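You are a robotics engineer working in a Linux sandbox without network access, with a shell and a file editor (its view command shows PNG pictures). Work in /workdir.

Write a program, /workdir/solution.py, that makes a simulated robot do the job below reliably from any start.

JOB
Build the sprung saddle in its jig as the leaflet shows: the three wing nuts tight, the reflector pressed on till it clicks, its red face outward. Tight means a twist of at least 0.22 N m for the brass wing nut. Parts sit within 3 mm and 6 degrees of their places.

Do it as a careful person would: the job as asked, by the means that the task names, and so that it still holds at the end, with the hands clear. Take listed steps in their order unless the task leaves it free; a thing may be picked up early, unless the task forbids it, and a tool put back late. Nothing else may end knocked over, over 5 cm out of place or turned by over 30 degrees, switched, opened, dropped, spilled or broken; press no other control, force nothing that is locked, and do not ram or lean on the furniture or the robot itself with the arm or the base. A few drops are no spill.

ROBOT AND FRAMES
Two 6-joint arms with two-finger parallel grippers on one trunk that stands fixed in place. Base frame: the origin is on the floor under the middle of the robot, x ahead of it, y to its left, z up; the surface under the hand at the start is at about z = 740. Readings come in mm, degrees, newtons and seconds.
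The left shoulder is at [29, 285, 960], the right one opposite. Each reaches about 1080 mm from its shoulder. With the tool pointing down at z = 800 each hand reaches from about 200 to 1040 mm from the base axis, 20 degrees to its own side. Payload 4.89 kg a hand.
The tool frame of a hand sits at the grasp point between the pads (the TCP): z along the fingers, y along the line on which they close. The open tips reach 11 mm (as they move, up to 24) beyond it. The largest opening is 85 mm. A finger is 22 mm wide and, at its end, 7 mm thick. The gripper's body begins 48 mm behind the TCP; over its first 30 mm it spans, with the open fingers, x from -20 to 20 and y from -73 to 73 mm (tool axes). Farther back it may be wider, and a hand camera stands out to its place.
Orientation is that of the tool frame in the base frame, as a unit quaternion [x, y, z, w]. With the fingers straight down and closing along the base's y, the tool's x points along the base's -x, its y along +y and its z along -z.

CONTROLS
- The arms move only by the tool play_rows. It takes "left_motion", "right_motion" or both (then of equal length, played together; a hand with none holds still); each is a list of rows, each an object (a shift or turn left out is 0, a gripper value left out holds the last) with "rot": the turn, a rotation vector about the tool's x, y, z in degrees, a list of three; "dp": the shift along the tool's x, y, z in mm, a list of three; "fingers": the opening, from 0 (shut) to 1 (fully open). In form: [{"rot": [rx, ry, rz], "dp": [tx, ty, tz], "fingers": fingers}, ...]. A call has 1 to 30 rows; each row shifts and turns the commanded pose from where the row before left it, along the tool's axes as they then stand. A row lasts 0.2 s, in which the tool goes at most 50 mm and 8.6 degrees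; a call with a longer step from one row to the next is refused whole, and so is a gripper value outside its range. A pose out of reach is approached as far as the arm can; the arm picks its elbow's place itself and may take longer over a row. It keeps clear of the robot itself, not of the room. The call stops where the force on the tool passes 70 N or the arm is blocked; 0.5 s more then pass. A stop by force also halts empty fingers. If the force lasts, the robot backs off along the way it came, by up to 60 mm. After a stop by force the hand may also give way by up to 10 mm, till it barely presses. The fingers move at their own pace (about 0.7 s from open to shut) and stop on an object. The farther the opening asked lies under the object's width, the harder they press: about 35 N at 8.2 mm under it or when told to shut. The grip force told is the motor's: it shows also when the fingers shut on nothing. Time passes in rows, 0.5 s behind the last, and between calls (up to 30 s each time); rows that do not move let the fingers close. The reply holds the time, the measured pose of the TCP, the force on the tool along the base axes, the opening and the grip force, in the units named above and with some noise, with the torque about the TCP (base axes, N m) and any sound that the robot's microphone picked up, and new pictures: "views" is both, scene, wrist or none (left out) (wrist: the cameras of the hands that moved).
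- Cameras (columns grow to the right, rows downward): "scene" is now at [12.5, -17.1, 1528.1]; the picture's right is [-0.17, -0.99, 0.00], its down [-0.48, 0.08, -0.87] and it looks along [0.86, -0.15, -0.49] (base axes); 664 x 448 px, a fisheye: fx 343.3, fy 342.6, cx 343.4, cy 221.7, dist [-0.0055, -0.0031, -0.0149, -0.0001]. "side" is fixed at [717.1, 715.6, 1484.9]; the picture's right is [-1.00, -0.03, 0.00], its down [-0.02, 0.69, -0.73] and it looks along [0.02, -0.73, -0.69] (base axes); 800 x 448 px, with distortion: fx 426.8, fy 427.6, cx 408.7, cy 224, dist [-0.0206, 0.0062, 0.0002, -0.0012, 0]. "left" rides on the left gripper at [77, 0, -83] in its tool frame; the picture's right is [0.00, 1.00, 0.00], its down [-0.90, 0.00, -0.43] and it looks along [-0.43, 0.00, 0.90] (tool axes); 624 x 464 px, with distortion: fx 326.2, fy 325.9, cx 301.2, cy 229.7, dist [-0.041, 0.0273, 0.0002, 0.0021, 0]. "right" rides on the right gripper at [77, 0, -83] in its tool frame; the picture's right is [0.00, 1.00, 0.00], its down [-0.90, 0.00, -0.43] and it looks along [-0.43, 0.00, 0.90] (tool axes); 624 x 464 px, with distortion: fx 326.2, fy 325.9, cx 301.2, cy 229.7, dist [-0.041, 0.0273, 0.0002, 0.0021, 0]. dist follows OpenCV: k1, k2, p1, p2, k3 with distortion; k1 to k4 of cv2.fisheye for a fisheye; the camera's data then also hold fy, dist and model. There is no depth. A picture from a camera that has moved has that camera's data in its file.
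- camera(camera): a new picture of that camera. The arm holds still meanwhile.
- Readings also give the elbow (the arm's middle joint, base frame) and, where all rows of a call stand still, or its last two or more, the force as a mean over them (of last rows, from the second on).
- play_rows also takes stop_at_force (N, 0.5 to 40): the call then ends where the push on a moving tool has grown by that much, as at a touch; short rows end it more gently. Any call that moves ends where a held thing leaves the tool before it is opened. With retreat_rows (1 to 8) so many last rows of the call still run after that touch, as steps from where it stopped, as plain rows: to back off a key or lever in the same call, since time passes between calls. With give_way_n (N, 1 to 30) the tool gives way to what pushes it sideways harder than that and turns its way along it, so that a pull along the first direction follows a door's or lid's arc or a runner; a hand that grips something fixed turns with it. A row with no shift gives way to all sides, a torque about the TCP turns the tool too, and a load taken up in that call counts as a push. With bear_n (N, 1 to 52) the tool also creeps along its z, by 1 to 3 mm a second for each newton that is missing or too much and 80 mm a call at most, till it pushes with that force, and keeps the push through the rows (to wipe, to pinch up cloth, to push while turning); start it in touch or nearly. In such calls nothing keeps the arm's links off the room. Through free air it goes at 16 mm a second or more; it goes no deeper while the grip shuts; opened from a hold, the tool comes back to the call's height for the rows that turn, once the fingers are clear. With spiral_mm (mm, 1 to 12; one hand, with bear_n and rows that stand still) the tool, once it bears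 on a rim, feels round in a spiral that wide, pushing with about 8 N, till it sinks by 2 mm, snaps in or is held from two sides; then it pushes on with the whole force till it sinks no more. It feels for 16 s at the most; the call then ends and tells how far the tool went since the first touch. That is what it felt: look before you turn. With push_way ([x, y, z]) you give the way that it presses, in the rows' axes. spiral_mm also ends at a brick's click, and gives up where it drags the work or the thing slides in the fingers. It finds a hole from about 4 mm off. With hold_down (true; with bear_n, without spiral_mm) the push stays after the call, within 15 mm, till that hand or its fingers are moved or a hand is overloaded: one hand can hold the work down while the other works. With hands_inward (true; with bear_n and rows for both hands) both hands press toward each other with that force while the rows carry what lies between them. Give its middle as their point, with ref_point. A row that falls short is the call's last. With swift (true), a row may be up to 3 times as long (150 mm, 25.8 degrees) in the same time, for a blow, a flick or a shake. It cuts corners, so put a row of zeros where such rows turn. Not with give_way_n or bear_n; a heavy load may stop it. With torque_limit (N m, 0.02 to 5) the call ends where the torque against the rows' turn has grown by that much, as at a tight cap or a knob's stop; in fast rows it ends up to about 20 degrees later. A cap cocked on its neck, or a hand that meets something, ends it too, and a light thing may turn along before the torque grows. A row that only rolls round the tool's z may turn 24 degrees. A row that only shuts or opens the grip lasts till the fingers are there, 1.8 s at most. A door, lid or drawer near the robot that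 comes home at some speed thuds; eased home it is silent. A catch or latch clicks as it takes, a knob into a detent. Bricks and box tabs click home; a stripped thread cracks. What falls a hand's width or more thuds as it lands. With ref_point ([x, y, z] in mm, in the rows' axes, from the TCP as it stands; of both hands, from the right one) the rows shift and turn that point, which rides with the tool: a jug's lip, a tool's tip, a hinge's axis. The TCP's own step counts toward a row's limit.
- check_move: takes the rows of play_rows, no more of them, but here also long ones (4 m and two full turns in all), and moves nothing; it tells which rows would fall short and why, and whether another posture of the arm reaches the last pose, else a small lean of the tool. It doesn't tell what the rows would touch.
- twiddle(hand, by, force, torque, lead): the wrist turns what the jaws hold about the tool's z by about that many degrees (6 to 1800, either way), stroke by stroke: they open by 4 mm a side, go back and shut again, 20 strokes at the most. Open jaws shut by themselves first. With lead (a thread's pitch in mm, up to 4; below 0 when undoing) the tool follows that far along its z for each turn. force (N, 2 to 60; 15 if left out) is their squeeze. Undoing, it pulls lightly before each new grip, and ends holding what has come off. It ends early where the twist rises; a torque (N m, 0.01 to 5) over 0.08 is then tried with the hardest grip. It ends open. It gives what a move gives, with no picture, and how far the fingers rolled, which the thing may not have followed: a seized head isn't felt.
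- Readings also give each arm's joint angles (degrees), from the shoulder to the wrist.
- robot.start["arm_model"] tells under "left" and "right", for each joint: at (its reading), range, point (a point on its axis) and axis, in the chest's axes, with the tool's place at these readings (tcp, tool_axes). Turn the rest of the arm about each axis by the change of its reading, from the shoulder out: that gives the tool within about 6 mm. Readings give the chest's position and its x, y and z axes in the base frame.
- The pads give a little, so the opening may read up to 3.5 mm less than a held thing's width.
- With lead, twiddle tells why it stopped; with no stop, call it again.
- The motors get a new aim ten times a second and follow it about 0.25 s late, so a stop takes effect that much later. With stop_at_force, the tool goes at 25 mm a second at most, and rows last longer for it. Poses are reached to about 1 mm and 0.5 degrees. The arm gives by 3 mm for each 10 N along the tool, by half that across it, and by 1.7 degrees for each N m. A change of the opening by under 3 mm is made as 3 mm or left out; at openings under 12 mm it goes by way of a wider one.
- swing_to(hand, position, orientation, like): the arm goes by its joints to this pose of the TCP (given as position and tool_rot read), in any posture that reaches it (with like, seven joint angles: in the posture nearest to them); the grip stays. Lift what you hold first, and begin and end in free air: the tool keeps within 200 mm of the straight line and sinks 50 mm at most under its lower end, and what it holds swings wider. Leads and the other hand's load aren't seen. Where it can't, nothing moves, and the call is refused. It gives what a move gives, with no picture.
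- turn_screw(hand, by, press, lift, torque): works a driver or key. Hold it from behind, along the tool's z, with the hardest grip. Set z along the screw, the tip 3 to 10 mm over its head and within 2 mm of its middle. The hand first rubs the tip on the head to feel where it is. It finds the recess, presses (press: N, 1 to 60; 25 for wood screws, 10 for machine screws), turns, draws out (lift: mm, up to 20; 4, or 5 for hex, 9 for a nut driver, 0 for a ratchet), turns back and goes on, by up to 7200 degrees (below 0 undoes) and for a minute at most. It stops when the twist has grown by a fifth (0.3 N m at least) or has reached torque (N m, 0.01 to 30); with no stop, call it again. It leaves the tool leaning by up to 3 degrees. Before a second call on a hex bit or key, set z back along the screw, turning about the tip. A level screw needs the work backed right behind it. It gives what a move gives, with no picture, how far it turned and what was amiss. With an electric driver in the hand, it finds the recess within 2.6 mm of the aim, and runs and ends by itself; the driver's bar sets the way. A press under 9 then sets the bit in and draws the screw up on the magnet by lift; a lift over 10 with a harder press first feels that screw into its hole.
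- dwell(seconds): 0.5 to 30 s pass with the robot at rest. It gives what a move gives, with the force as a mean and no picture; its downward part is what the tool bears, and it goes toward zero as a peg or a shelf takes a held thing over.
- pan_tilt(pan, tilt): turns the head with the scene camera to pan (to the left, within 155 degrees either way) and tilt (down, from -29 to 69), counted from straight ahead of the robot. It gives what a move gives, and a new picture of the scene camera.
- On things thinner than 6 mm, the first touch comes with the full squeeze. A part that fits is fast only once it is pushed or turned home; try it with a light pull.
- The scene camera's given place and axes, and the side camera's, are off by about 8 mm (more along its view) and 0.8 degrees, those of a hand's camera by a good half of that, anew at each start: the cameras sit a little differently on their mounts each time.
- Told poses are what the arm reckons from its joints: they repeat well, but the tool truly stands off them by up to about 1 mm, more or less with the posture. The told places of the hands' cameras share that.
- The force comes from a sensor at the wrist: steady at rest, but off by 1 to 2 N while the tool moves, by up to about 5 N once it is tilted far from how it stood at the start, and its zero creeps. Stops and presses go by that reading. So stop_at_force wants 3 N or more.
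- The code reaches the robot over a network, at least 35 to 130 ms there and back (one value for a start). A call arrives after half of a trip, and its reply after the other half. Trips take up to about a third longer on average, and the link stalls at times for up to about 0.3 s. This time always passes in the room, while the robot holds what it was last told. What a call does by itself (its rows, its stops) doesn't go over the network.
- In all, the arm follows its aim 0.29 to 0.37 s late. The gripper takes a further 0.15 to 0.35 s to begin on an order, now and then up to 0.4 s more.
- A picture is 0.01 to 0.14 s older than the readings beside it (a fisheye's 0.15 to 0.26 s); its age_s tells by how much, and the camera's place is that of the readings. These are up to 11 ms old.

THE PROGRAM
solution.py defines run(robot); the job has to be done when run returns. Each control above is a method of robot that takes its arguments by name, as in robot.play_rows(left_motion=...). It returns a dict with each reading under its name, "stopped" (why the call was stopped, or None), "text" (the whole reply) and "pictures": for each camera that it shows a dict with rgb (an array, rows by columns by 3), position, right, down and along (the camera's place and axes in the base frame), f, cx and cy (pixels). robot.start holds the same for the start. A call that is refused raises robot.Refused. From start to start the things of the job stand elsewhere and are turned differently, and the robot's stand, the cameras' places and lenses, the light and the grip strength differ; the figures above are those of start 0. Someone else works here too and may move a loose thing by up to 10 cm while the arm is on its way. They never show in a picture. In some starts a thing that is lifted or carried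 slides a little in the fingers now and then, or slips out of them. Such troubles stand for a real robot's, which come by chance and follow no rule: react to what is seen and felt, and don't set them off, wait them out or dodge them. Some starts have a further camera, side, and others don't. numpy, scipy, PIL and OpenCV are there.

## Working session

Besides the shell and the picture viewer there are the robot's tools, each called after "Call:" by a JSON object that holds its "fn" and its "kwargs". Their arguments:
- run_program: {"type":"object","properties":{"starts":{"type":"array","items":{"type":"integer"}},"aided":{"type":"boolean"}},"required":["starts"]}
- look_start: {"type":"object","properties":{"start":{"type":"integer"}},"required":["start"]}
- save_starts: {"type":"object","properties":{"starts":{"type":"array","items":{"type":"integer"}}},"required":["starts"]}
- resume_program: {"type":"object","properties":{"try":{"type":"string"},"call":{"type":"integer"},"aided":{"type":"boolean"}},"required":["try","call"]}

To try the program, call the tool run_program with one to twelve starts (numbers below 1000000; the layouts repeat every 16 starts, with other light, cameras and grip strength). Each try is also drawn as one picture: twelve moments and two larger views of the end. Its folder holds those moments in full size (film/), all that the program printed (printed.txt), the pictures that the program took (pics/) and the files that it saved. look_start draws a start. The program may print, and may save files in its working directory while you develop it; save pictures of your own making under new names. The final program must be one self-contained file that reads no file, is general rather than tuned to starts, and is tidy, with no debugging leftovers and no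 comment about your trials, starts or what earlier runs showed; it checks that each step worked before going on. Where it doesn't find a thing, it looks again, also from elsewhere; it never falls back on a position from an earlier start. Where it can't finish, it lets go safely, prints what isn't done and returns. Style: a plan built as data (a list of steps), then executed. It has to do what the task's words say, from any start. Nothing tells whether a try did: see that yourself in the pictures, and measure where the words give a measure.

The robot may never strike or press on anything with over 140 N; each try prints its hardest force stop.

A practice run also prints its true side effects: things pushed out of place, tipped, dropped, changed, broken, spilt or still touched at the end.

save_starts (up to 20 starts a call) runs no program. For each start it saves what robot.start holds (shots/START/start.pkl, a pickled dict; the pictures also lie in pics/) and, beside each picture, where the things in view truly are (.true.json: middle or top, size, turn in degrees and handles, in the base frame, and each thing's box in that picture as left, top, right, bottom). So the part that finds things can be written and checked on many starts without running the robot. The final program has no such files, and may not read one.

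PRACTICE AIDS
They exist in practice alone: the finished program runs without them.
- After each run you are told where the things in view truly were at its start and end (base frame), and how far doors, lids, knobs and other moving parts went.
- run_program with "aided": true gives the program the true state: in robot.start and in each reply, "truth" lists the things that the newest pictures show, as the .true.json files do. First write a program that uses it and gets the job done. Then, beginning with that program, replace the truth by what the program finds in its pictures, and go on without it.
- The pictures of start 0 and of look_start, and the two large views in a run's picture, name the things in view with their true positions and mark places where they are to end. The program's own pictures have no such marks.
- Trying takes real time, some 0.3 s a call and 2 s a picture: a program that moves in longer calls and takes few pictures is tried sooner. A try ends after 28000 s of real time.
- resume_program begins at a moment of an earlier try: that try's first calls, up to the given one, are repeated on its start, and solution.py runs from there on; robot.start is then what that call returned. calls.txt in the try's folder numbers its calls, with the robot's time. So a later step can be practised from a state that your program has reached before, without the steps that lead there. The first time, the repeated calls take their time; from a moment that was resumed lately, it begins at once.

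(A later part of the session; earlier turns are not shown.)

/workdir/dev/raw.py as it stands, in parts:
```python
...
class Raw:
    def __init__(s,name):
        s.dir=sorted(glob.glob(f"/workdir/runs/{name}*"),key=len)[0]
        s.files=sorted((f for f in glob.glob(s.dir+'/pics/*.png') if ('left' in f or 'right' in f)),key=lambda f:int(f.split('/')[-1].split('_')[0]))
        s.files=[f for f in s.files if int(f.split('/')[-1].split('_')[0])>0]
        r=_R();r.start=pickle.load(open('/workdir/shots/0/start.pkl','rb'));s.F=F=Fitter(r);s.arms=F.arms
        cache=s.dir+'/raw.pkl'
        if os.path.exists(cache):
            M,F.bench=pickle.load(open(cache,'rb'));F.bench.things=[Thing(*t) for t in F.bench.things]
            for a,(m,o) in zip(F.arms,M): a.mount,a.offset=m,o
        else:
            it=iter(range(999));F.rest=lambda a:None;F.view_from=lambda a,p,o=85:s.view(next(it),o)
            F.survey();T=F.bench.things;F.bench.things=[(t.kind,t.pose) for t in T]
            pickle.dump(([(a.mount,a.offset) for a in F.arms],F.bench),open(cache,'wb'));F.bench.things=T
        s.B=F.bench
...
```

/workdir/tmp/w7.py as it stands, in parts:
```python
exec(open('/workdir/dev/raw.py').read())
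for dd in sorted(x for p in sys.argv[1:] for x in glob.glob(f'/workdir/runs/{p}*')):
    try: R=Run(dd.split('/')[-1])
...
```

Call:
{"fn": "run_program", "kwargs": {"starts": [106,107,108,109,110,111]}}

```text
start 106: the program ran to its end; ended at 1171 s after 470 calls; force stops 0; side effects: none; picture: runs/034_start106/film.png
truly, at the start (base frame, mm): rubber spring seat middle [760.0, -111.0, 755.0], turned 26.0 degrees; coil spring middle [950.0, -75.0, 773.0], turned -98.0 degrees; spring cup middle [820.0, -90.0, 755.0], turned -90.0 degrees; rubber spring seat middle [673.0, -145.0, 753.0], turned 1.0 degrees; coil spring middle [845.0, -348.0, 756.0], turned 176.0 degrees; spring cup middle [985.0, -170.0, 753.0], turned -68.0 degrees; cream rubber buffer middle [756.0, 286.0, 754.0], turned 81.0 degrees; cream rubber buffer middle [717.0, 390.0, 754.0], turned -113.0 degrees; cream rubber buffer middle [804.0, 309.0, 754.0], turned 44.0 degrees; cream rubber buffer middle [763.0, 378.0, 754.0], turned 18.0 degrees; brass nose spacer middle [780.0, 423.0, 776.0], turned 178.0 degrees; black saddle frame middle [902.0, 379.0, 766.0], turned -90.0 degrees; seat post middle [735.0, 455.0, 801.0], turned -90.0 degrees; red post collar middle [668.0, 547.0, 747.0], turned -109.0 degrees; brass wing nut middle [756.0, -364.0, 751.0], turned -69.0 degrees; brass wing nut middle [788.0, -231.0, 760.0], turned 52.0 degrees
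truly, at the end (base frame, mm): rubber spring seat middle [875.0, 42.0, 758.0], turned 39.0 degrees; coil spring middle [876.0, 42.0, 784.0], turned -98.0 degrees; spring cup middle [875.0, 42.0, 810.0], turned -62.0 degrees; rubber spring seat middle [785.0, 43.0, 758.0], turned -14.0 degrees; coil spring middle [785.0, 43.0, 784.0], turned 74.0 degrees; spring cup middle [785.0, 43.0, 810.0], turned -46.0 degrees; cream rubber buffer middle [832.0, 190.0, 757.0], turned 77.0 degrees; cream rubber buffer middle [875.0, 42.0, 824.0], turned -164.0 degrees; cream rubber buffer middle [831.0, 191.0, 825.0], turned 41.0 degrees; cream rubber buffer middle [784.0, 43.0, 824.0], turned 20.0 degrees; brass nose spacer middle [831.0, 191.0, 789.0], turned -179.0 degrees; black saddle frame middle [830.0, 98.0, 833.0], turned -91.0 degrees; seat post middle [830.0, 105.0, 872.0], turned -121.0 degrees; red post collar middle [830.0, 104.0, 857.0], turned -165.0 degrees; brass wing nut middle [874.0, 42.0, 840.0], turned 128.0 degrees; brass wing nut middle [784.0, 43.0, 840.0], turned 141.0 degrees
Done: buffer on the nose stud
Done: seat on the rear right stud
Done: seat on the rear left stud
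Done: spacer on the nose stud
Done: spring on the rear right stud
Done: spring on the rear left stud
Done: cup on the rear right stud
Done: cup on the rear left stud
Done: frame on the studs
Done: buffer on the nose stud
Done: buffer on the rear left stud
Done: buffer on the rear right stud
Done: nut on the nose stud
Done: nut on the rear left stud
Done: nut on the rear right stud
Done: post in the socket
Done: collar on the socket
Done: reflector on the tab

start 107: the program ran to its end; ended at 1149 s after 458 calls; force stops 0; side effects: none; picture: runs/034_start107/film.png
truly, at the start (base frame, mm): rubber spring seat middle [790.0, -290.0, 755.0], turned -90.0 degrees; coil spring middle [1007.0, -226.0, 773.0], turned -73.0 degrees; spring cup middle [883.0, -287.0, 755.0], turned 129.0 degrees; rubber spring seat middle [719.0, -453.0, 752.0], turned -69.0 degrees; coil spring middle [1010.0, -484.0, 773.0], turned 103.0 degrees; spring cup middle [909.0, -369.0, 755.0], turned 0.0 degrees; cream rubber buffer middle [780.0, 85.0, 754.0], turned -90.0 degrees; cream rubber buffer middle [754.0, 187.0, 754.0], turned -12.0 degrees; cream rubber buffer middle [838.0, 85.0, 754.0], turned -90.0 degrees; cream rubber buffer middle [723.0, 91.0, 751.0], turned 19.0 degrees; brass nose spacer middle [861.0, 278.0, 776.0], turned 99.0 degrees; black saddle frame middle [952.0, 179.0, 766.0], turned -90.0 degrees; seat post middle [785.0, 255.0, 801.0], turned -90.0 degrees; red post collar middle [686.0, 337.0, 747.0], turned -159.0 degrees; brass wing nut middle [659.0, -330.0, 751.0], turned -163.0 degrees; brass wing nut middle [841.0, -477.0, 760.0], turned 1.0 degrees
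truly, at the end (base frame, mm): rubber spring seat middle [924.0, -160.0, 758.0], turned -73.0 degrees; coil spring middle [835.0, -157.0, 784.0], turned -61.0 degrees; spring cup middle [835.0, -158.0, 810.0], turned -173.0 degrees; rubber spring seat middle [835.0, -158.0, 758.0], turned -58.0 degrees; coil spring middle [924.0, -159.0, 784.0], turned 104.0 degrees; spring cup middle [924.0, -159.0, 810.0], turned 14.0 degrees; cream rubber buffer middle [881.0, -10.0, 825.0], turned -105.0 degrees; cream rubber buffer middle [881.0, -10.0, 757.0], turned -16.0 degrees; cream rubber buffer middle [834.0, -158.0, 824.0], turned -75.0 degrees; cream rubber buffer middle [924.0, -160.0, 824.0], turned 30.0 degrees; brass nose spacer middle [881.0, -10.0, 789.0], turned 87.0 degrees; black saddle frame middle [881.0, -104.0, 833.0], turned -91.0 degrees; seat post middle [881.0, -97.0, 872.0], turned -106.0 degrees; brass wing nut middle [834.0, -158.0, 840.0], turned -53.0 degrees; brass wing nut middle [924.0, -159.0, 840.0], turned 108.0 degrees; brass wing nut middle [882.0, -11.0, 841.0], turned 168.0 degrees
Done: buffer on the nose stud
Trouble: the fingers did not close on the seat
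Done: seat on the rear right stud
Done: seat on the rear left stud
Done: spacer on the nose stud
Trouble: the spring left the right hand
Done: spring on the rear right stud
Done: spring on the rear left stud
Done: cup on the rear right stud
Done: cup on the rear left stud
Done: frame on the studs
Done: buffer on the nose stud
Done: buffer on the rear left stud
Done: buffer on the rear right stud
Done: nut on the nose stud
Done: nut on the rear left stud
Done: nut on the rear right stud
Done: post in the socket
Done: collar on the socket
Done: reflector on the tab

start 108: the program ran to its end; ended at 1051 s after 408 calls; force stops 0; side effects: none; picture: runs/034_start108/film.png
truly, at the start (base frame, mm): rubber spring seat middle [755.0, -362.0, 746.0], turned -5.0 degrees; coil spring middle [877.0, -100.0, 773.0], turned 96.0 degrees; spring cup middle [947.0, -75.0, 755.0], turned -161.0 degrees; rubber spring seat middle [652.0, -133.0, 746.0], turned 61.0 degrees; coil spring middle [948.0, -162.0, 773.0], turned 73.0 degrees; spring cup middle [871.0, -262.0, 755.0], turned -8.0 degrees; cream rubber buffer middle [708.0, 290.0, 754.0], turned 139.0 degrees; cream rubber buffer middle [555.0, 343.0, 745.0], turned -62.0 degrees; cream rubber buffer middle [787.0, 324.0, 754.0], turned -44.0 degrees; cream rubber buffer middle [694.0, 246.0, 754.0], turned -72.0 degrees; brass nose spacer middle [780.0, 457.0, 776.0], turned -78.0 degrees; black saddle frame middle [900.0, 432.0, 766.0], turned -89.0 degrees; seat post middle [735.0, 455.0, 801.0], turned -90.0 degrees; red post collar middle [698.0, 400.0, 756.0], turned -14.0 degrees; brass wing nut middle [694.0, -276.0, 760.0], turned -131.0 degrees; brass wing nut middle [797.0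, -218.0, 760.0], turned -107.0 degrees
truly, at the end (base frame, mm): rubber spring seat middle [784.0, 42.0, 758.0], turned 86.0 degrees; coil spring middle [875.0, 41.0, 784.0], turned 112.0 degrees; spring cup middle [875.0, 41.0, 810.0], turned -161.0 degrees; rubber spring seat middle [875.0, 41.0, 758.0], turned 60.0 degrees; coil spring middle [783.0, 41.0, 784.0], turned 104.0 degrees; spring cup middle [784.0, 42.0, 810.0], turned -1.0 degrees; cream rubber buffer middle [784.0, 42.0, 824.0], turned 91.0 degrees; cream rubber buffer middle [832.0, 190.0, 825.0], turned -65.0 degrees; cream rubber buffer middle [831.0, 189.0, 757.0], turned -41.0 degrees; cream rubber buffer middle [874.0, 41.0, 824.0], turned -73.0 degrees; brass nose spacer middle [832.0, 189.0, 789.0], turned -72.0 degrees; black saddle frame middle [830.0, 95.0, 833.0], turned -91.0 degrees; seat post middle [830.0, 102.0, 872.0], turned -121.0 degrees; red post collar middle [830.0, 102.0, 857.0], turned -54.0 degrees; brass wing nut middle [784.0, 42.0, 840.0], turned -20.0 degrees; brass wing nut middle [832.0, 189.0, 841.0], turned 10.0 degrees
Done: buffer on the nose stud
Done: seat on the rear right stud
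Done: seat on the rear left stud
Done: spacer on the nose stud
Done: spring on the rear right stud
Trouble: the spring left the right hand
Done: spring on the rear left stud
Done: cup on the rear right stud
Done: cup on the rear left stud
Done: frame on the studs
Done: buffer on the nose stud
Done: buffer on the rear left stud
Done: buffer on the rear right stud
Trouble: the nut left the right hand
Done: nut on the nose stud
Done: nut on the rear left stud
Done: nut on the rear right stud
Done: post in the socket
Done: collar on the socket
Done: reflector on the tab

start 109: the program ran to its end; ended at 1115 s after 415 calls; force stops 0; side effects: none; picture: runs/034_start109/film.png
truly, at the start (base frame, mm): rubber spring seat middle [756.0, -387.0, 755.0], turned 100.0 degrees; coil spring middle [872.0, -222.0, 773.0], turned -26.0 degrees; spring cup middle [809.0, -253.0, 755.0], turned 106.0 degrees; rubber spring seat middle [690.0, -264.0, 755.0], turned 52.0 degrees; coil spring middle [931.0, -316.0, 773.0], turned 145.0 degrees; spring cup middle [820.0, -315.0, 755.0], turned -90.0 degrees; cream rubber buffer middle [990.0, 234.0, 750.0], turned -94.0 degrees; cream rubber buffer middle [692.0, 194.0, 754.0], turned -150.0 degrees; cream rubber buffer middle [786.0, 149.0, 754.0], turned -168.0 degrees; cream rubber buffer middle [811.0, 359.0, 750.0], turned -115.0 degrees; brass nose spacer middle [797.0, 265.0, 776.0], turned 79.0 degrees; black saddle frame middle [902.0, 229.0, 766.0], turned -90.0 degrees; seat post middle [735.0, 305.0, 801.0], turned -90.0 degrees; red post collar middle [685.0, 277.0, 756.0], turned -33.0 degrees; brass wing nut middle [603.0, -335.0, 751.0], turned -116.0 degrees; brass wing nut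 middle [948.0, -449.0, 760.0], turned 148.0 degrees
truly, at the end (base frame, mm): rubber spring seat middle [784.0, -107.0, 758.0], turned 128.0 degrees; coil spring middle [785.0, -108.0, 784.0], turned -12.0 degrees; spring cup middle [875.0, -109.0, 810.0], turned 44.0 degrees; rubber spring seat middle [875.0, -108.0, 758.0], turned 64.0 degrees; coil spring middle [874.0, -109.0, 784.0], turned 69.0 degrees; spring cup middle [785.0, -108.0, 810.0], turned -61.0 degrees; cream rubber buffer middle [874.0, -108.0, 824.0], turned -127.0 degrees; cream rubber buffer middle [831.0, 41.0, 757.0], turned -162.0 degrees; cream rubber buffer middle [831.0, 40.0, 825.0], turned -167.0 degrees; cream rubber buffer middle [785.0, -107.0, 824.0], turned 126.0 degrees; brass nose spacer middle [832.0, 41.0, 789.0], turned 54.0 degrees; black saddle frame middle [830.0, -54.0, 833.0], turned -91.0 degrees; seat post middle [830.0, -47.0, 872.0], turned -120.0 degrees; red post collar middle [830.0, -47.0, 857.0], turned -59.0 degrees; brass wing nut middle [784.0, -107.0, 840.0], turned -62.0 degrees; brass wing nut middle [832.0, 40.0, 841.0], turned -156.0 degrees
Done: buffer on the nose stud
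Done: seat on the rear right stud
Done: seat on the rear left stud
Done: spacer on the nose stud
Done: spring on the rear right stud
Done: spring on the rear left stud
Done: cup on the rear right stud
Done: cup on the rear left stud
Done: frame on the studs
Done: buffer on the nose stud
Done: buffer on the rear left stud
Done: buffer on the rear right stud
Done: nut on the nose stud
Done: nut on the rear left stud
Done: nut on the rear right stud
Done: post in the socket
Done: collar on the socket
Done: reflector on the tab

start 110: the program ran to its end; ended at 1153 s after 446 calls; force stops 0; side effects: none; picture: runs/034_start110/film.png
truly, at the start (base frame, mm): rubber spring seat middle [642.0, -352.0, 746.0], turned -17.0 degrees; coil spring middle [932.0, -71.0, 773.0], turned 171.0 degrees; spring cup middle [871.0, -75.0, 755.0], turned -94.0 degrees; rubber spring seat middle [748.0, -205.0, 755.0], turned 6.0 degrees; coil spring middle [876.0, -183.0, 773.0], turned -40.0 degrees; spring cup middle [982.0, -348.0, 746.0], turned 113.0 degrees; cream rubber buffer middle [703.0, 263.0, 754.0], turned -65.0 degrees; cream rubber buffer middle [747.0, 499.0, 754.0], turned 125.0 degrees; cream rubber buffer middle [788.0, 285.0, 754.0], turned -90.0 degrees; cream rubber buffer middle [776.0, 361.0, 754.0], turned 28.0 degrees; brass nose spacer middle [800.0, 455.0, 776.0], turned -90.0 degrees; black saddle frame middle [902.0, 379.0, 766.0], turned -90.0 degrees; seat post middle [735.0, 455.0, 801.0], turned -90.0 degrees; red post collar middle [589.0, 344.0, 747.0], turned -15.0 degrees; brass wing nut middle [664.0, -138.0, 749.0], turned 87.0 degrees; brass wing nut middle [816.0, -291.0, 760.0], turned -23.0 degrees
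truly, at the end (base frame, mm): rubber spring seat middle [784.0, 44.0, 758.0], turned -2.0 degrees; coil spring middle [875.0, 43.0, 784.0], turned 170.0 degrees; spring cup middle [875.0, 43.0, 810.0], turned -90.0 degrees; rubber spring seat middle [874.0, 43.0, 758.0], turned 24.0 degrees; coil spring middle [785.0, 44.0, 784.0], turned -39.0 degrees; spring cup middle [785.0, 44.0, 810.0], turned 141.0 degrees; cream rubber buffer middle [831.0, 191.0, 825.0], turned -67.0 degrees; cream rubber buffer middle [874.0, 43.0, 824.0], turned -161.0 degrees; cream rubber buffer middle [831.0, 192.0, 757.0], turned -90.0 degrees; cream rubber buffer middle [784.0, 44.0, 824.0], turned -33.0 degrees; brass nose spacer middle [830.0, 192.0, 789.0], turned -111.0 degrees; black saddle frame middle [830.0, 98.0, 833.0], turned -91.0 degrees; seat post middle [831.0, 105.0, 872.0], turned -121.0 degrees; red post collar middle [831.0, 105.0, 857.0], turned -29.0 degrees; brass wing nut middle [784.0, 44.0, 840.0], turned 96.0 degrees; brass wing nut middle [831.0, 191.0, 841.0], turned -37.0 degrees
Done: buffer on the nose stud
Done: seat on the rear right stud
Trouble: the seat left the right hand
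Done: seat on the rear left stud
Done: spacer on the nose stud
Done: spring on the rear right stud
Done: spring on the rear left stud
Done: cup on the rear right stud
Done: cup on the rear left stud
Done: frame on the studs
Done: buffer on the nose stud
Done: buffer on the rear left stud
Done: buffer on the rear right stud
Done: nut on the nose stud
Done: nut on the rear left stud
Done: nut on the rear right stud
Done: post in the socket
Done: collar on the socket
Done: reflector on the tab

start 111: the program ran to its end; ended at 1118 s after 436 calls; force stops 0; side effects: none; picture: runs/034_start111/film.png
truly, at the start (base frame, mm): rubber spring seat middle [723.0, -370.0, 746.0], turned -10.0 degrees; coil spring middle [945.0, -70.0, 773.0], turned -97.0 degrees; spring cup middle [830.0, -74.0, 755.0], turned -121.0 degrees; rubber spring seat middle [611.0, -85.0, 746.0], turned 160.0 degrees; coil spring middle [874.0, -296.0, 773.0], turned -93.0 degrees; spring cup middle [875.0, -161.0, 755.0], turned 177.0 degrees; cream rubber buffer middle [730.0, 285.0, 754.0], turned -90.0 degrees; cream rubber buffer middle [597.0, 312.0, 745.0], turned 153.0 degrees; cream rubber buffer middle [774.0, 299.0, 754.0], turned -112.0 degrees; cream rubber buffer middle [791.0, 509.0, 750.0], turned 142.0 degrees; brass nose spacer middle [775.0, 434.0, 776.0], turned -15.0 degrees; black saddle frame middle [959.0, 434.0, 766.0], turned 153.0 degrees; seat post middle [735.0, 455.0, 801.0], turned -90.0 degrees; red post collar middle [601.0, 370.0, 747.0], turned 52.0 degrees; brass wing nut middle [708.0, -207.0, 760.0], turned 124.0 degrees; brass wing nut middle [968.0, -192.0, 760.0], turned -128.0 degrees
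truly, at the end (base frame, mm): rubber spring seat middle [784.0, 43.0, 758.0], turned 49.0 degrees; coil spring middle [875.0, 42.0, 784.0], turned -96.0 degrees; spring cup middle [874.0, 42.0, 810.0], turned -90.0 degrees; rubber spring seat middle [874.0, 42.0, 758.0], turned 177.0 degrees; coil spring middle [785.0, 43.0, 784.0], turned -80.0 degrees; spring cup middle [785.0, 43.0, 810.0], turned -179.0 degrees; cream rubber buffer middle [784.0, 43.0, 824.0], turned -106.0 degrees; cream rubber buffer middle [831.0, 190.0, 825.0], turned 136.0 degrees; cream rubber buffer middle [831.0, 190.0, 757.0], turned -109.0 degrees; cream rubber buffer middle [874.0, 42.0, 824.0], turned 35.0 degrees; brass nose spacer middle [831.0, 191.0, 789.0], turned -1.0 degrees; black saddle frame middle [829.0, 97.0, 833.0], turned -91.0 degrees; seat post middle [830.0, 103.0, 872.0], turned -120.0 degrees; red post collar middle [829.0, 104.0, 857.0], turned 22.0 degrees; brass wing nut middle [831.0, 190.0, 841.0], turned -175.0 degrees; brass wing nut middle [874.0, 41.0, 840.0], turned -52.0 degrees
Done: buffer on the nose stud
Done: seat on the rear right stud
Done: seat on the rear left stud
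Done: spacer on the nose stud
Done: spring on the rear right stud
Done: spring on the rear left stud
Done: cup on the rear right stud
Done: cup on the rear left stud
Done: frame on the studs
Done: buffer on the nose stud
Done: buffer on the rear left stud
Done: buffer on the rear right stud
Done: nut on the nose stud
Done: nut on the rear left stud
Done: nut on the rear right stud
Done: post in the socket
Done: collar on the socket
Done: reflector on the tab
```

```bash
cd /workdir; cat > dev/last.py <<'E'
# last.py prefix: the last hand picture of each run
import sys,glob,cv2,numpy as np
ims=[]
for d in sorted(x for p in sys.argv[1:] for x in glob.glob(f'/workdir/runs/{p}*')):
    fs=sorted((f for f in glob.glob(d+'/pics/*.png') if 'left' in f or 'right' in f),key=lambda f:int(f.split('/')[-1].split('_')[0]))
    im=cv2.imread(fs[-1]);im=(255*(im/255)**0.75).astype(np.uint8)[:,50:574].copy();cv2.putText(im,d.split('/')[-1],(4,18),0,.6,(0,255,255),2);ims.append(im)
ims+=[0*ims[0]]*(-len(ims)%3)
cv2.imwrite('/workdir/tmp/o.png',np.vstack([np.hstack(ims[i:i+3]) for i in range(0,len(ims),3)]))
E
python dev/last.py 034
```

```text
(no output)
```

View /workdir/tmp/o.png

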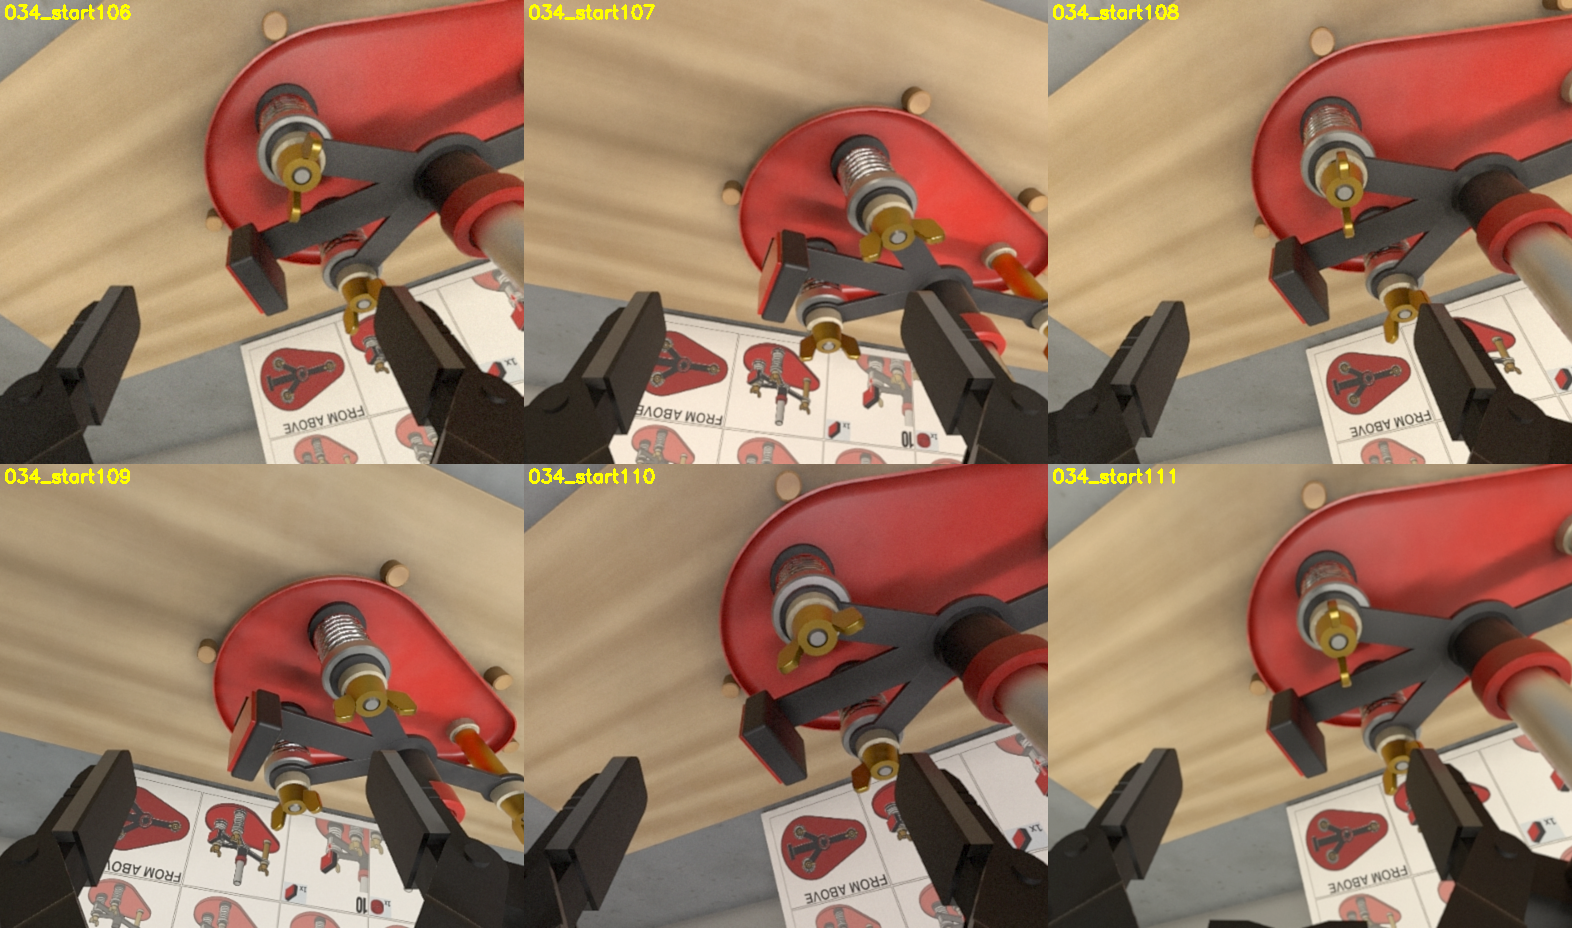

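View /workdir/runs/034_start107/film.png

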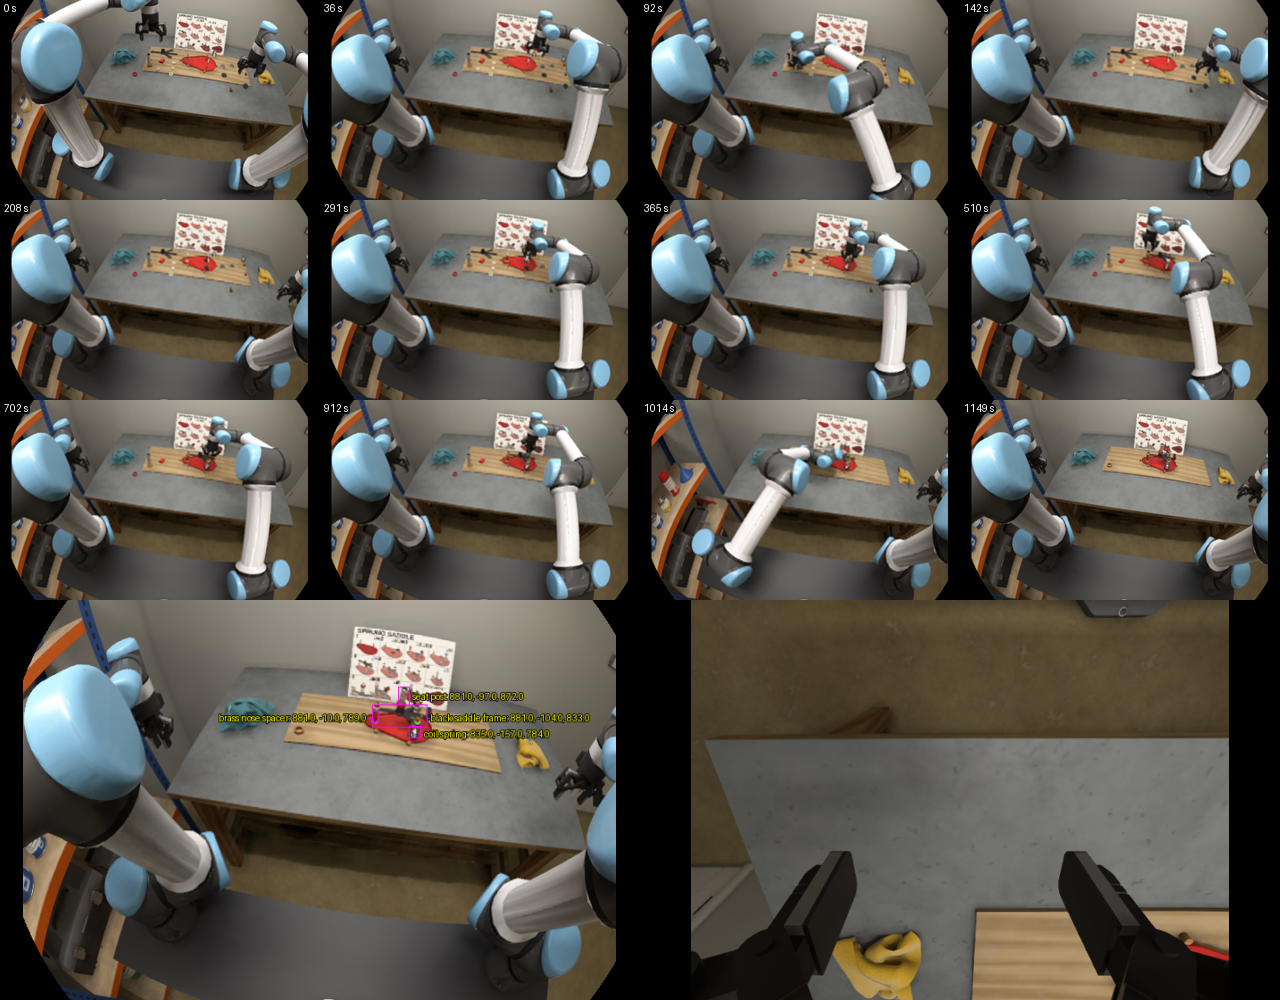

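Call:
{"fn": "run_program", "kwargs": {"starts": [112,113,114,115,118,121]}}

```text
start 112: the program ran to its end; ended at 1011 s after 400 calls; force stops 0; side effects: none; picture: runs/035_start112/film.png
truly, at the start (base frame, mm): rubber spring seat middle [684.0, -394.0, 755.0], turned 118.0 degrees; coil spring middle [961.0, 39.0, 773.0], turned -87.0 degrees; spring cup middle [900.0, -181.0, 755.0], turned -42.0 degrees; rubber spring seat middle [715.0, -268.0, 755.0], turned 57.0 degrees; coil spring middle [905.0, -446.0, 756.0], turned -6.0 degrees; spring cup middle [884.0, -330.0, 755.0], turned 50.0 degrees; cream rubber buffer middle [713.0, 183.0, 754.0], turned -124.0 degrees; cream rubber buffer middle [587.0, 199.0, 745.0], turned 24.0 degrees; cream rubber buffer middle [766.0, 204.0, 754.0], turned 77.0 degrees; cream rubber buffer middle [779.0, 263.0, 754.0], turned -100.0 degrees; brass nose spacer middle [791.0, 398.0, 776.0], turned -102.0 degrees; black saddle frame middle [977.0, 298.0, 766.0], turned -179.0 degrees; seat post middle [735.0, 355.0, 801.0], turned -90.0 degrees; red post collar middle [601.0, 276.0, 747.0], turned 140.0 degrees; brass wing nut middle [681.0, -209.0, 760.0], turned -21.0 degrees; brass wing nut middle [795.0, -278.0, 760.0], turned -126.0 degrees
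truly, at the end (base frame, mm): rubber spring seat middle [874.0, -59.0, 758.0], turned 101.0 degrees; coil spring middle [875.0, -60.0, 784.0], turned -103.0 degrees; spring cup middle [874.0, -60.0, 810.0], turned -42.0 degrees; rubber spring seat middle [783.0, -58.0, 758.0], turned 70.0 degrees; coil spring middle [783.0, -58.0, 784.0], turned -61.0 degrees; spring cup middle [784.0, -58.0, 810.0], turned 61.0 degrees; cream rubber buffer middle [831.0, 89.0, 757.0], turned -139.0 degrees; cream rubber buffer middle [874.0, -60.0, 824.0], turned 52.0 degrees; cream rubber buffer middle [831.0, 89.0, 825.0], turned -121.0 degrees; brass nose spacer middle [831.0, 90.0, 789.0], turned -127.0 degrees; black saddle frame middle [830.0, -5.0, 833.0], turned -91.0 degrees; seat post middle [830.0, 2.0, 872.0], turned -106.0 degrees; red post collar middle [830.0, 2.0, 857.0], turned 125.0 degrees; brass wing nut middle [831.0, 89.0, 841.0], turned -54.0 degrees; brass wing nut middle [784.0, -58.0, 840.0], turned -69.0 degrees; brass wing nut middle [874.0, -60.0, 840.0], turned -68.0 degrees
Done: buffer on the nose stud
Done: seat on the rear right stud
Done: seat on the rear left stud
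Done: spacer on the nose stud
Done: spring on the rear right stud
Done: spring on the rear left stud
Done: cup on the rear right stud
Done: cup on the rear left stud
Done: frame on the studs
Done: buffer on the nose stud
Done: buffer on the rear left stud
Done: buffer on the rear right stud
Done: nut on the nose stud
Done: nut on the rear left stud
Done: nut on the rear right stud
Done: post in the socket
Done: collar on the socket
Done: reflector on the tab

start 113: the program ran to its end; ended at 1183 s after 477 calls; force stops 0; side effects: none; picture: runs/035_start113/film.png
truly, at the start (base frame, mm): rubber spring seat middle [671.0, -383.0, 753.0], turned -58.0 degrees; coil spring middle [949.0, -19.0, 773.0], turned 4.0 degrees; spring cup middle [820.0, -240.0, 755.0], turned -90.0 degrees; rubber spring seat middle [755.0, -508.0, 746.0], turned 58.0 degrees; coil spring middle [881.0, -284.0, 773.0], turned 140.0 degrees; spring cup middle [806.0, -319.0, 755.0], turned 167.0 degrees; cream rubber buffer middle [806.0, 240.0, 754.0], turned -129.0 degrees; cream rubber buffer middle [748.0, 359.0, 750.0], turned 68.0 degrees; cream rubber buffer middle [759.0, 197.0, 754.0], turned 179.0 degrees; cream rubber buffer middle [804.0, 190.0, 754.0], turned -63.0 degrees; brass nose spacer middle [777.0, 281.0, 776.0], turned 72.0 degrees; black saddle frame middle [902.0, 229.0, 766.0], turned -90.0 degrees; seat post middle [735.0, 305.0, 801.0], turned -90.0 degrees; red post collar middle [691.0, 324.0, 756.0], turned -97.0 degrees; brass wing nut middle [604.0, -262.0, 751.0], turned 162.0 degrees; brass wing nut middle [842.0, -398.0, 760.0], turned 44.0 degrees
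truly, at the end (base frame, mm): rubber spring seat middle [784.0, -107.0, 758.0], turned -40.0 degrees; coil spring middle [785.0, -107.0, 784.0], turned -31.0 degrees; spring cup middle [875.0, -109.0, 810.0], turned -91.0 degrees; rubber spring seat middle [874.0, -109.0, 758.0], turned 150.0 degrees; coil spring middle [875.0, -109.0, 784.0], turned 64.0 degrees; spring cup middle [784.0, -108.0, 810.0], turned -180.0 degrees; cream rubber buffer middle [784.0, -107.0, 824.0], turned -162.0 degrees; cream rubber buffer middle [874.0, -109.0, 824.0], turned -49.0 degrees; cream rubber buffer middle [831.0, 40.0, 825.0], turned 176.0 degrees; cream rubber buffer middle [831.0, 40.0, 757.0], turned -83.0 degrees; brass nose spacer middle [832.0, 40.0, 789.0], turned 58.0 degrees; black saddle frame middle [830.0, -54.0, 833.0], turned -91.0 degrees; seat post middle [830.0, -47.0, 872.0], turned -120.0 degrees; red post collar middle [829.0, -47.0, 857.0], turned -134.0 degrees; brass wing nut middle [831.0, 40.0, 841.0], turned 93.0 degrees; brass wing nut middle [784.0, -107.0, 840.0], turned 142.0 degrees
Done: buffer on the nose stud
Done: seat on the rear right stud
Done: seat on the rear left stud
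Trouble: the spacer left the left hand
Trouble: the spacer left the left hand
Done: spacer on the nose stud
Done: spring on the rear right stud
Trouble: the spring left the right hand
Trouble: the spring left the right hand
Done: spring on the rear left stud
Done: cup on the rear right stud
Done: cup on the rear left stud
Trouble: the frame left the left hand
Done: frame on the studs
Done: buffer on the nose stud
Done: buffer on the rear left stud
Done: buffer on the rear right stud
Done: nut on the nose stud
Done: nut on the rear left stud
Done: nut on the rear right stud
Done: post in the socket
Done: collar on the socket
Done: reflector on the tab

start 114: the program ran to its end; ended at 1020 s after 386 calls; force stops 0; side effects: none; picture: runs/035_start114/film.png
truly, at the start (base frame, mm): rubber spring seat middle [578.0, -284.0, 746.0], turned 91.0 degrees; coil spring middle [855.0, -243.0, 773.0], turned 23.0 degrees; spring cup middle [954.0, -31.0, 755.0], turned -29.0 degrees; rubber spring seat middle [773.0, -493.0, 746.0], turned -105.0 degrees; coil spring middle [792.0, -430.0, 773.0], turned 179.0 degrees; spring cup middle [806.0, -312.0, 755.0], turned -177.0 degrees; cream rubber buffer middle [710.0, 136.0, 754.0], turned -55.0 degrees; cream rubber buffer middle [629.0, 303.0, 745.0], turned 125.0 degrees; cream rubber buffer middle [760.0, 161.0, 754.0], turned -172.0 degrees; cream rubber buffer middle [780.0, 204.0, 754.0], turned -169.0 degrees; brass nose spacer middle [802.0, 346.0, 776.0], turned -86.0 degrees; black saddle frame middle [902.0, 229.0, 766.0], turned -90.0 degrees; seat post middle [735.0, 305.0, 801.0], turned -90.0 degrees; red post collar middle [625.0, 162.0, 747.0], turned -32.0 degrees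; brass wing nut middle [718.0, -389.0, 760.0], turned 33.0 degrees; brass wing nut middle [884.0, -404.0, 760.0], turned 106.0 degrees
truly, at the end (base frame, mm): rubber spring seat middle [874.0, -110.0, 758.0], turned 105.0 degrees; coil spring middle [784.0, -107.0, 784.0], turned 37.0 degrees; spring cup middle [784.0, -108.0, 810.0], turned -32.0 degrees; rubber spring seat middle [784.0, -108.0, 758.0], turned -16.0 degrees; coil spring middle [875.0, -110.0, 784.0], turned 118.0 degrees; spring cup middle [874.0, -110.0, 810.0], turned 119.0 degrees; cream rubber buffer middle [831.0, 39.0, 757.0], turned -52.0 degrees; cream rubber buffer middle [831.0, 39.0, 825.0], turned 108.0 degrees; cream rubber buffer middle [784.0, -108.0, 824.0], turned 173.0 degrees; cream rubber buffer middle [874.0, -110.0, 824.0], turned 159.0 degrees; brass nose spacer middle [831.0, 39.0, 789.0], turned -99.0 degrees; black saddle frame middle [830.0, -54.0, 833.0], turned -91.0 degrees; seat post middle [830.0, -47.0, 872.0], turned -122.0 degrees; red post collar middle [830.0, -46.0, 857.0], turned -148.0 degrees; brass wing nut middle [784.0, -108.0, 840.0], turned 139.0 degrees; brass wing nut middle [874.0, -110.0, 840.0], turned -42.0 degrees
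Done: buffer on the nose stud
Done: seat on the rear right stud
Done: seat on the rear left stud
Done: spacer on the nose stud
Done: spring on the rear right stud
Done: spring on the rear left stud
Done: cup on the rear right stud
Done: cup on the rear left stud
Done: frame on the studs
Done: buffer on the nose stud
Done: buffer on the rear left stud
Done: buffer on the rear right stud
Done: nut on the nose stud
Done: nut on the rear left stud
Done: nut on the rear right stud
Done: post in the socket
Done: collar on the socket
Done: reflector on the tab

start 115: the program ran to its end; ended at 1325 s after 504 calls; force stops 0; side effects: none; picture: runs/035_start115/film.png
truly, at the start (base frame, mm): rubber spring seat middle [747.0, -263.0, 755.0], turned -106.0 degrees; coil spring middle [955.0, -188.0, 773.0], turned -90.0 degrees; spring cup middle [814.0, -172.0, 755.0], turned -54.0 degrees; rubber spring seat middle [571.0, -304.0, 746.0], turned 67.0 degrees; coil spring middle [977.0, -299.0, 773.0], turned -117.0 degrees; spring cup middle [856.0, -397.0, 755.0], turned 86.0 degrees; cream rubber buffer middle [774.0, 280.0, 754.0], turned 92.0 degrees; cream rubber buffer middle [681.0, 280.0, 754.0], turned -30.0 degrees; cream rubber buffer middle [691.0, 179.0, 754.0], turned -177.0 degrees; cream rubber buffer middle [788.0, 243.0, 754.0], turned -90.0 degrees; brass nose spacer middle [788.0, 172.0, 776.0], turned -135.0 degrees; black saddle frame middle [902.0, 279.0, 766.0], turned -90.0 degrees; seat post middle [735.0, 355.0, 801.0], turned -90.0 degrees; red post collar middle [626.0, 408.0, 747.0], turned -134.0 degrees; brass wing nut middle [667.0, -194.0, 751.0], turned 73.0 degrees; brass wing nut middle [801.0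, -371.0, 760.0], turned 87.0 degrees
truly, at the end (base frame, mm): rubber spring seat middle [875.0, -59.0, 758.0], turned -90.0 degrees; coil spring middle [875.0, -58.0, 784.0], turned -76.0 degrees; spring cup middle [785.0, -57.0, 810.0], turned -62.0 degrees; rubber spring seat middle [785.0, -57.0, 758.0], turned 84.0 degrees; coil spring middle [785.0, -57.0, 784.0], turned -93.0 degrees; spring cup middle [875.0, -58.0, 810.0], turned 100.0 degrees; cream rubber buffer middle [875.0, -58.0, 824.0], turned -13.0 degrees; cream rubber buffer middle [831.0, 90.0, 757.0], turned -50.0 degrees; cream rubber buffer middle [831.0, 90.0, 825.0], turned -178.0 degrees; cream rubber buffer middle [785.0, -57.0, 824.0], turned -91.0 degrees; brass nose spacer middle [831.0, 90.0, 789.0], turned -155.0 degrees; black saddle frame middle [830.0, -3.0, 833.0], turned -91.0 degrees; seat post middle [831.0, 3.0, 872.0], turned -106.0 degrees; red post collar middle [831.0, 3.0, 857.0], turned -167.0 degrees; brass wing nut middle [784.0, -57.0, 840.0], turned 122.0 degrees; brass wing nut middle [874.0, -58.0, 840.0], turned -44.0 degrees
Trouble: the buffer left the left hand
Done: buffer on the nose stud
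Done: seat on the rear right stud
Done: seat on the rear left stud
Done: spacer on the nose stud
Done: spring on the rear right stud
Trouble: the spring left the right hand
Trouble: the spring left the right hand
Done: spring on the rear left stud
Done: cup on the rear right stud
Done: cup on the rear left stud
Done: frame on the studs
Done: buffer on the nose stud
Done: buffer on the rear left stud
Done: buffer on the rear right stud
Done: nut on the nose stud
Trouble: the nut left the right hand
Done: nut on the rear left stud
Trouble: the nut left the right hand
Trouble: the nut left the right hand
Done: nut on the rear right stud
Done: post in the socket
Trouble: the fingers did not close on the collar
Done: collar on the socket
Done: reflector on the tab

start 118: the program ran to its end; ended at 1147 s after 455 calls; force stops 0; side effects: none; picture: runs/035_start118/film.png
truly, at the start (base frame, mm): rubber spring seat middle [725.0, -390.0, 755.0], turned 49.0 degrees; coil spring middle [880.0, -182.0, 773.0], turned -30.0 degrees; spring cup middle [820.0, -190.0, 755.0], turned -90.0 degrees; rubber spring seat middle [739.0, -217.0, 755.0], turned 124.0 degrees; coil spring middle [941.0, -253.0, 773.0], turned -94.0 degrees; spring cup middle [911.0, -306.0, 755.0], turned -1.0 degrees; cream rubber buffer middle [685.0, 175.0, 754.0], turned 159.0 degrees; cream rubber buffer middle [572.0, 417.0, 745.0], turned -37.0 degrees; cream rubber buffer middle [794.0, 217.0, 754.0], turned 77.0 degrees; cream rubber buffer middle [804.0, 397.0, 754.0], turned 27.0 degrees; brass nose spacer middle [819.0, 340.0, 776.0], turned 116.0 degrees; black saddle frame middle [902.0, 279.0, 766.0], turned -90.0 degrees; seat post middle [735.0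, 355.0, 801.0], turned -90.0 degrees; red post collar middle [675.0, 367.0, 754.0], turned -80.0 degrees; brass wing nut middle [632.0, -233.0, 751.0], turned 164.0 degrees; brass wing nut middle [825.0, -379.0, 760.0], turned 56.0 degrees
truly, at the end (base frame, mm): rubber spring seat middle [874.0, -58.0, 758.0], turned 59.0 degrees; coil spring middle [785.0, -57.0, 784.0], turned -31.0 degrees; spring cup middle [875.0, -58.0, 810.0], turned -91.0 degrees; rubber spring seat middle [784.0, -57.0, 758.0], turned 139.0 degrees; coil spring middle [875.0, -58.0, 784.0], turned -81.0 degrees; spring cup middle [785.0, -57.0, 810.0], turned 14.0 degrees; cream rubber buffer middle [831.0, 91.0, 825.0], turned 159.0 degrees; cream rubber buffer middle [831.0, 91.0, 757.0], turned -66.0 degrees; cream rubber buffer middle [784.0, -57.0, 824.0], turned 42.0 degrees; cream rubber buffer middle [874.0, -58.0, 824.0], turned 92.0 degrees; brass nose spacer middle [832.0, 90.0, 789.0], turned 91.0 degrees; black saddle frame middle [830.0, -2.0, 833.0], turned -91.0 degrees; seat post middle [830.0, 4.0, 872.0], turned -105.0 degrees; red post collar middle [830.0, 4.0, 857.0], turned -1.0 degrees; brass wing nut middle [831.0, 91.0, 841.0], turned 131.0 degrees; brass wing nut middle [784.0, -57.0, 840.0], turned 113.0 degrees
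Done: buffer on the nose stud
Done: seat on the rear right stud
Done: seat on the rear left stud
Done: spacer on the nose stud
Done: spring on the rear right stud
Done: spring on the rear left stud
Done: cup on the rear right stud
Done: cup on the rear left stud
Done: frame on the studs
Done: buffer on the nose stud
Done: buffer on the rear left stud
Done: buffer on the rear right stud
Done: nut on the nose stud
Done: nut on the rear left stud
Trouble: the nut left the right hand
Done: nut on the rear right stud
Done: post in the socket
Done: collar on the socket
Trouble: the reflector left the left hand
Done: reflector on the tab

start 121: the program ran to its end; ended at 1102 s after 419 calls; force stops 0; side effects: none; picture: runs/035_start121/film.png
truly, at the start (base frame, mm): rubber spring seat middle [731.0, -413.0, 752.0], turned -13.0 degrees; coil spring middle [886.0, -166.0, 773.0], turned 86.0 degrees; spring cup middle [831.0, -218.0, 755.0], turned 79.0 degrees; rubber spring seat middle [692.0, -270.0, 755.0], turned 24.0 degrees; coil spring middle [804.0, -446.0, 757.0], turned 174.0 degrees; spring cup middle [871.0, -326.0, 755.0], turned -42.0 degrees; cream rubber buffer middle [726.0, 169.0, 754.0], turned -19.0 degrees; cream rubber buffer middle [514.0, 225.0, 745.0], turned 69.0 degrees; cream rubber buffer middle [788.0, 185.0, 754.0], turned -90.0 degrees; cream rubber buffer middle [784.0, 234.0, 754.0], turned -160.0 degrees; brass nose spacer middle [788.0, 347.0, 776.0], turned 52.0 degrees; black saddle frame middle [902.0, 279.0, 766.0], turned -90.0 degrees; seat post middle [735.0, 355.0, 801.0], turned -90.0 degrees; red post collar middle [601.0, 202.0, 747.0], turned -92.0 degrees; brass wing nut middle [756.0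, -191.0, 760.0], turned -4.0 degrees; brass wing nut middle [969.0, -413.0, 754.0], turned -116.0 degrees
truly, at the end (base frame, mm): rubber spring seat middle [785.0, -57.0, 758.0], turned 89.0 degrees; coil spring middle [875.0, -58.0, 784.0], turned 100.0 degrees; spring cup middle [875.0, -58.0, 810.0], turned 90.0 degrees; rubber spring seat middle [874.0, -58.0, 758.0], turned -84.0 degrees; coil spring middle [785.0, -58.0, 784.0], turned 150.0 degrees; spring cup middle [785.0, -57.0, 810.0], turned -28.0 degrees; cream rubber buffer middle [874.0, -59.0, 824.0], turned -34.0 degrees; cream rubber buffer middle [785.0, -57.0, 824.0], turned 40.0 degrees; cream rubber buffer middle [831.0, 90.0, 825.0], turned -89.0 degrees; cream rubber buffer middle [831.0, 90.0, 757.0], turned -166.0 degrees; brass nose spacer middle [831.0, 91.0, 789.0], turned 34.0 degrees; black saddle frame middle [831.0, -3.0, 833.0], turned -91.0 degrees; seat post middle [831.0, 4.0, 872.0], turned -105.0 degrees; red post collar middle [831.0, 4.0, 857.0], turned -89.0 degrees; brass wing nut middle [831.0, 90.0, 841.0], turned -30.0 degrees; brass wing nut middle [874.0, -58.0, 840.0], turned -51.0 degrees
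Done: buffer on the nose stud
Done: seat on the rear right stud
Done: seat on the rear left stud
Done: spacer on the nose stud
Done: spring on the rear right stud
Done: spring on the rear left stud
Done: cup on the rear right stud
Done: cup on the rear left stud
Done: frame on the studs
Done: buffer on the nose stud
Done: buffer on the rear left stud
Done: buffer on the rear right stud
Done: nut on the nose stud
Trouble: the nut left the right hand
Done: nut on the rear left stud
Done: nut on the rear right stud
Done: post in the socket
Done: collar on the socket
Trouble: the reflector left the left hand
Done: reflector on the tab
```

```bash
cd /workdir; python dev/last.py 035; cmp solution.py tmp/final_034.py && echo same; cmp solution.py runs/035_start121/solution.py && echo same; grep -c "left the" runs/03[45]*/printed.txt; cat runs/03[45]*/printed.txt | grep Trouble | sed 's/the [a-z]* left the [a-z]* hand/slip/; s/close on.*/close/' | sort | uniq -c; grep -n "#" solution.py | grep -v "# ----" | cut -c1-170; grep -n "open(\|truth\|pickle\|import" solution.py
```

```text
same
same
runs/034_start106/printed.txt:0
runs/034_start107/printed.txt:1
runs/034_start108/printed.txt:2
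runs/034_start109/printed.txt:0
runs/034_start110/printed.txt:1
runs/034_start111/printed.txt:0
runs/035_start112/printed.txt:0
runs/035_start113/printed.txt:5
runs/035_start114/printed.txt:0
runs/035_start115/printed.txt:6
runs/035_start118/printed.txt:2
runs/035_start121/printed.txt:2
     19 Trouble: slip
      2 Trouble: the fingers did not close
231:# A part's origin is the middle of its foot as assembled, z up; x points to the saddle's nose.
239:LEAFLET = np.array([(-237.0, 0), (227, 0), (227, 310), (-237, 310)])  # with room for its play behind the board
511:GROUND_COLOURS = np.log(np.float32([(1, 1, 1), (1.27, 1.06, 0.80), (1.72, 0.49, 0.44)]))  # table, board, shell
553:    coil = np.maximum(coil, scarlet * ramp(busy, 0.015, 0.035) * cv2.dilate(coil, disc(7)))  # coils mirror the shell
735:RESTS = {  # how a part may lie, and after what turn about the vertical it looks the same
743:TOPPLES = {"seat": 75, "cup": 60, "buffer": 45, "collar": 45, "nut": 35, "spring": 10}  # lands upright from this tilt
786:        least_gain = {"cup": 110, "spring": 200}.get(self.kind, 280)  # steel is as grey as the table
942:        if thing.kind == "post":  # chrome shows faint edges, while any long edge passes for a post out of its holder
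1143:# How a part can be gripped: the turns of the closing line about the part's z; the width there; the heights of what
1144:# the pads bear on; the heights to aim at; up to what lean of the hand the part can be fitted from this grip; the
1145:# opening to ask for (rubber is only pinched); how far sideways the pads' contacts lie and spread; by how much the
1146:# width may turn out otherwise; and the frame in the part that all this refers to.
1166:Pick = namedtuple("Pick", "cost arm grip hand opening way")  # way: the poses that lead to the grip
1370:# place: where the part ends, in the shell's frame; entry: the height at which its foot meets what guides it;
1371:# fall: how far it may slide down by itself; host: what it has to be lined up with; finish: how it is made fast.
1400:SHELL_LOOKS = [(-90, 90, 0, 85), (20, 60, 0, 30), (-20, 20, 60, 55), (-20, -20, -60, 85)]  # shift, yaw and opening
1402:SLANTS = [(0, 0), (25, 50), (-25, -30), (50, 20), (10, 80), (-45, 10), (35, -20), (-10, 40)]  # a sweep's yaw and shift
1622:        with suppress(Trouble):  # a part that turns as the fingers shut may be told as lost
1639:        if solid.main_paint == COIL:  # gleaming coils offer edges everywhere, and tell less than the grip itself
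1849:    except Exception as trouble:  # whatever it is, nothing may stay in the hand
7:from collections import Counter, namedtuple
8:from contextlib import contextmanager, suppress
9:from functools import cached_property, lru_cache
10:from itertools import islice, product
12:import cv2
13:import numpy as np
14:from scipy.spatial import cKDTree
15:from scipy.spatial.transform import Rotation
```

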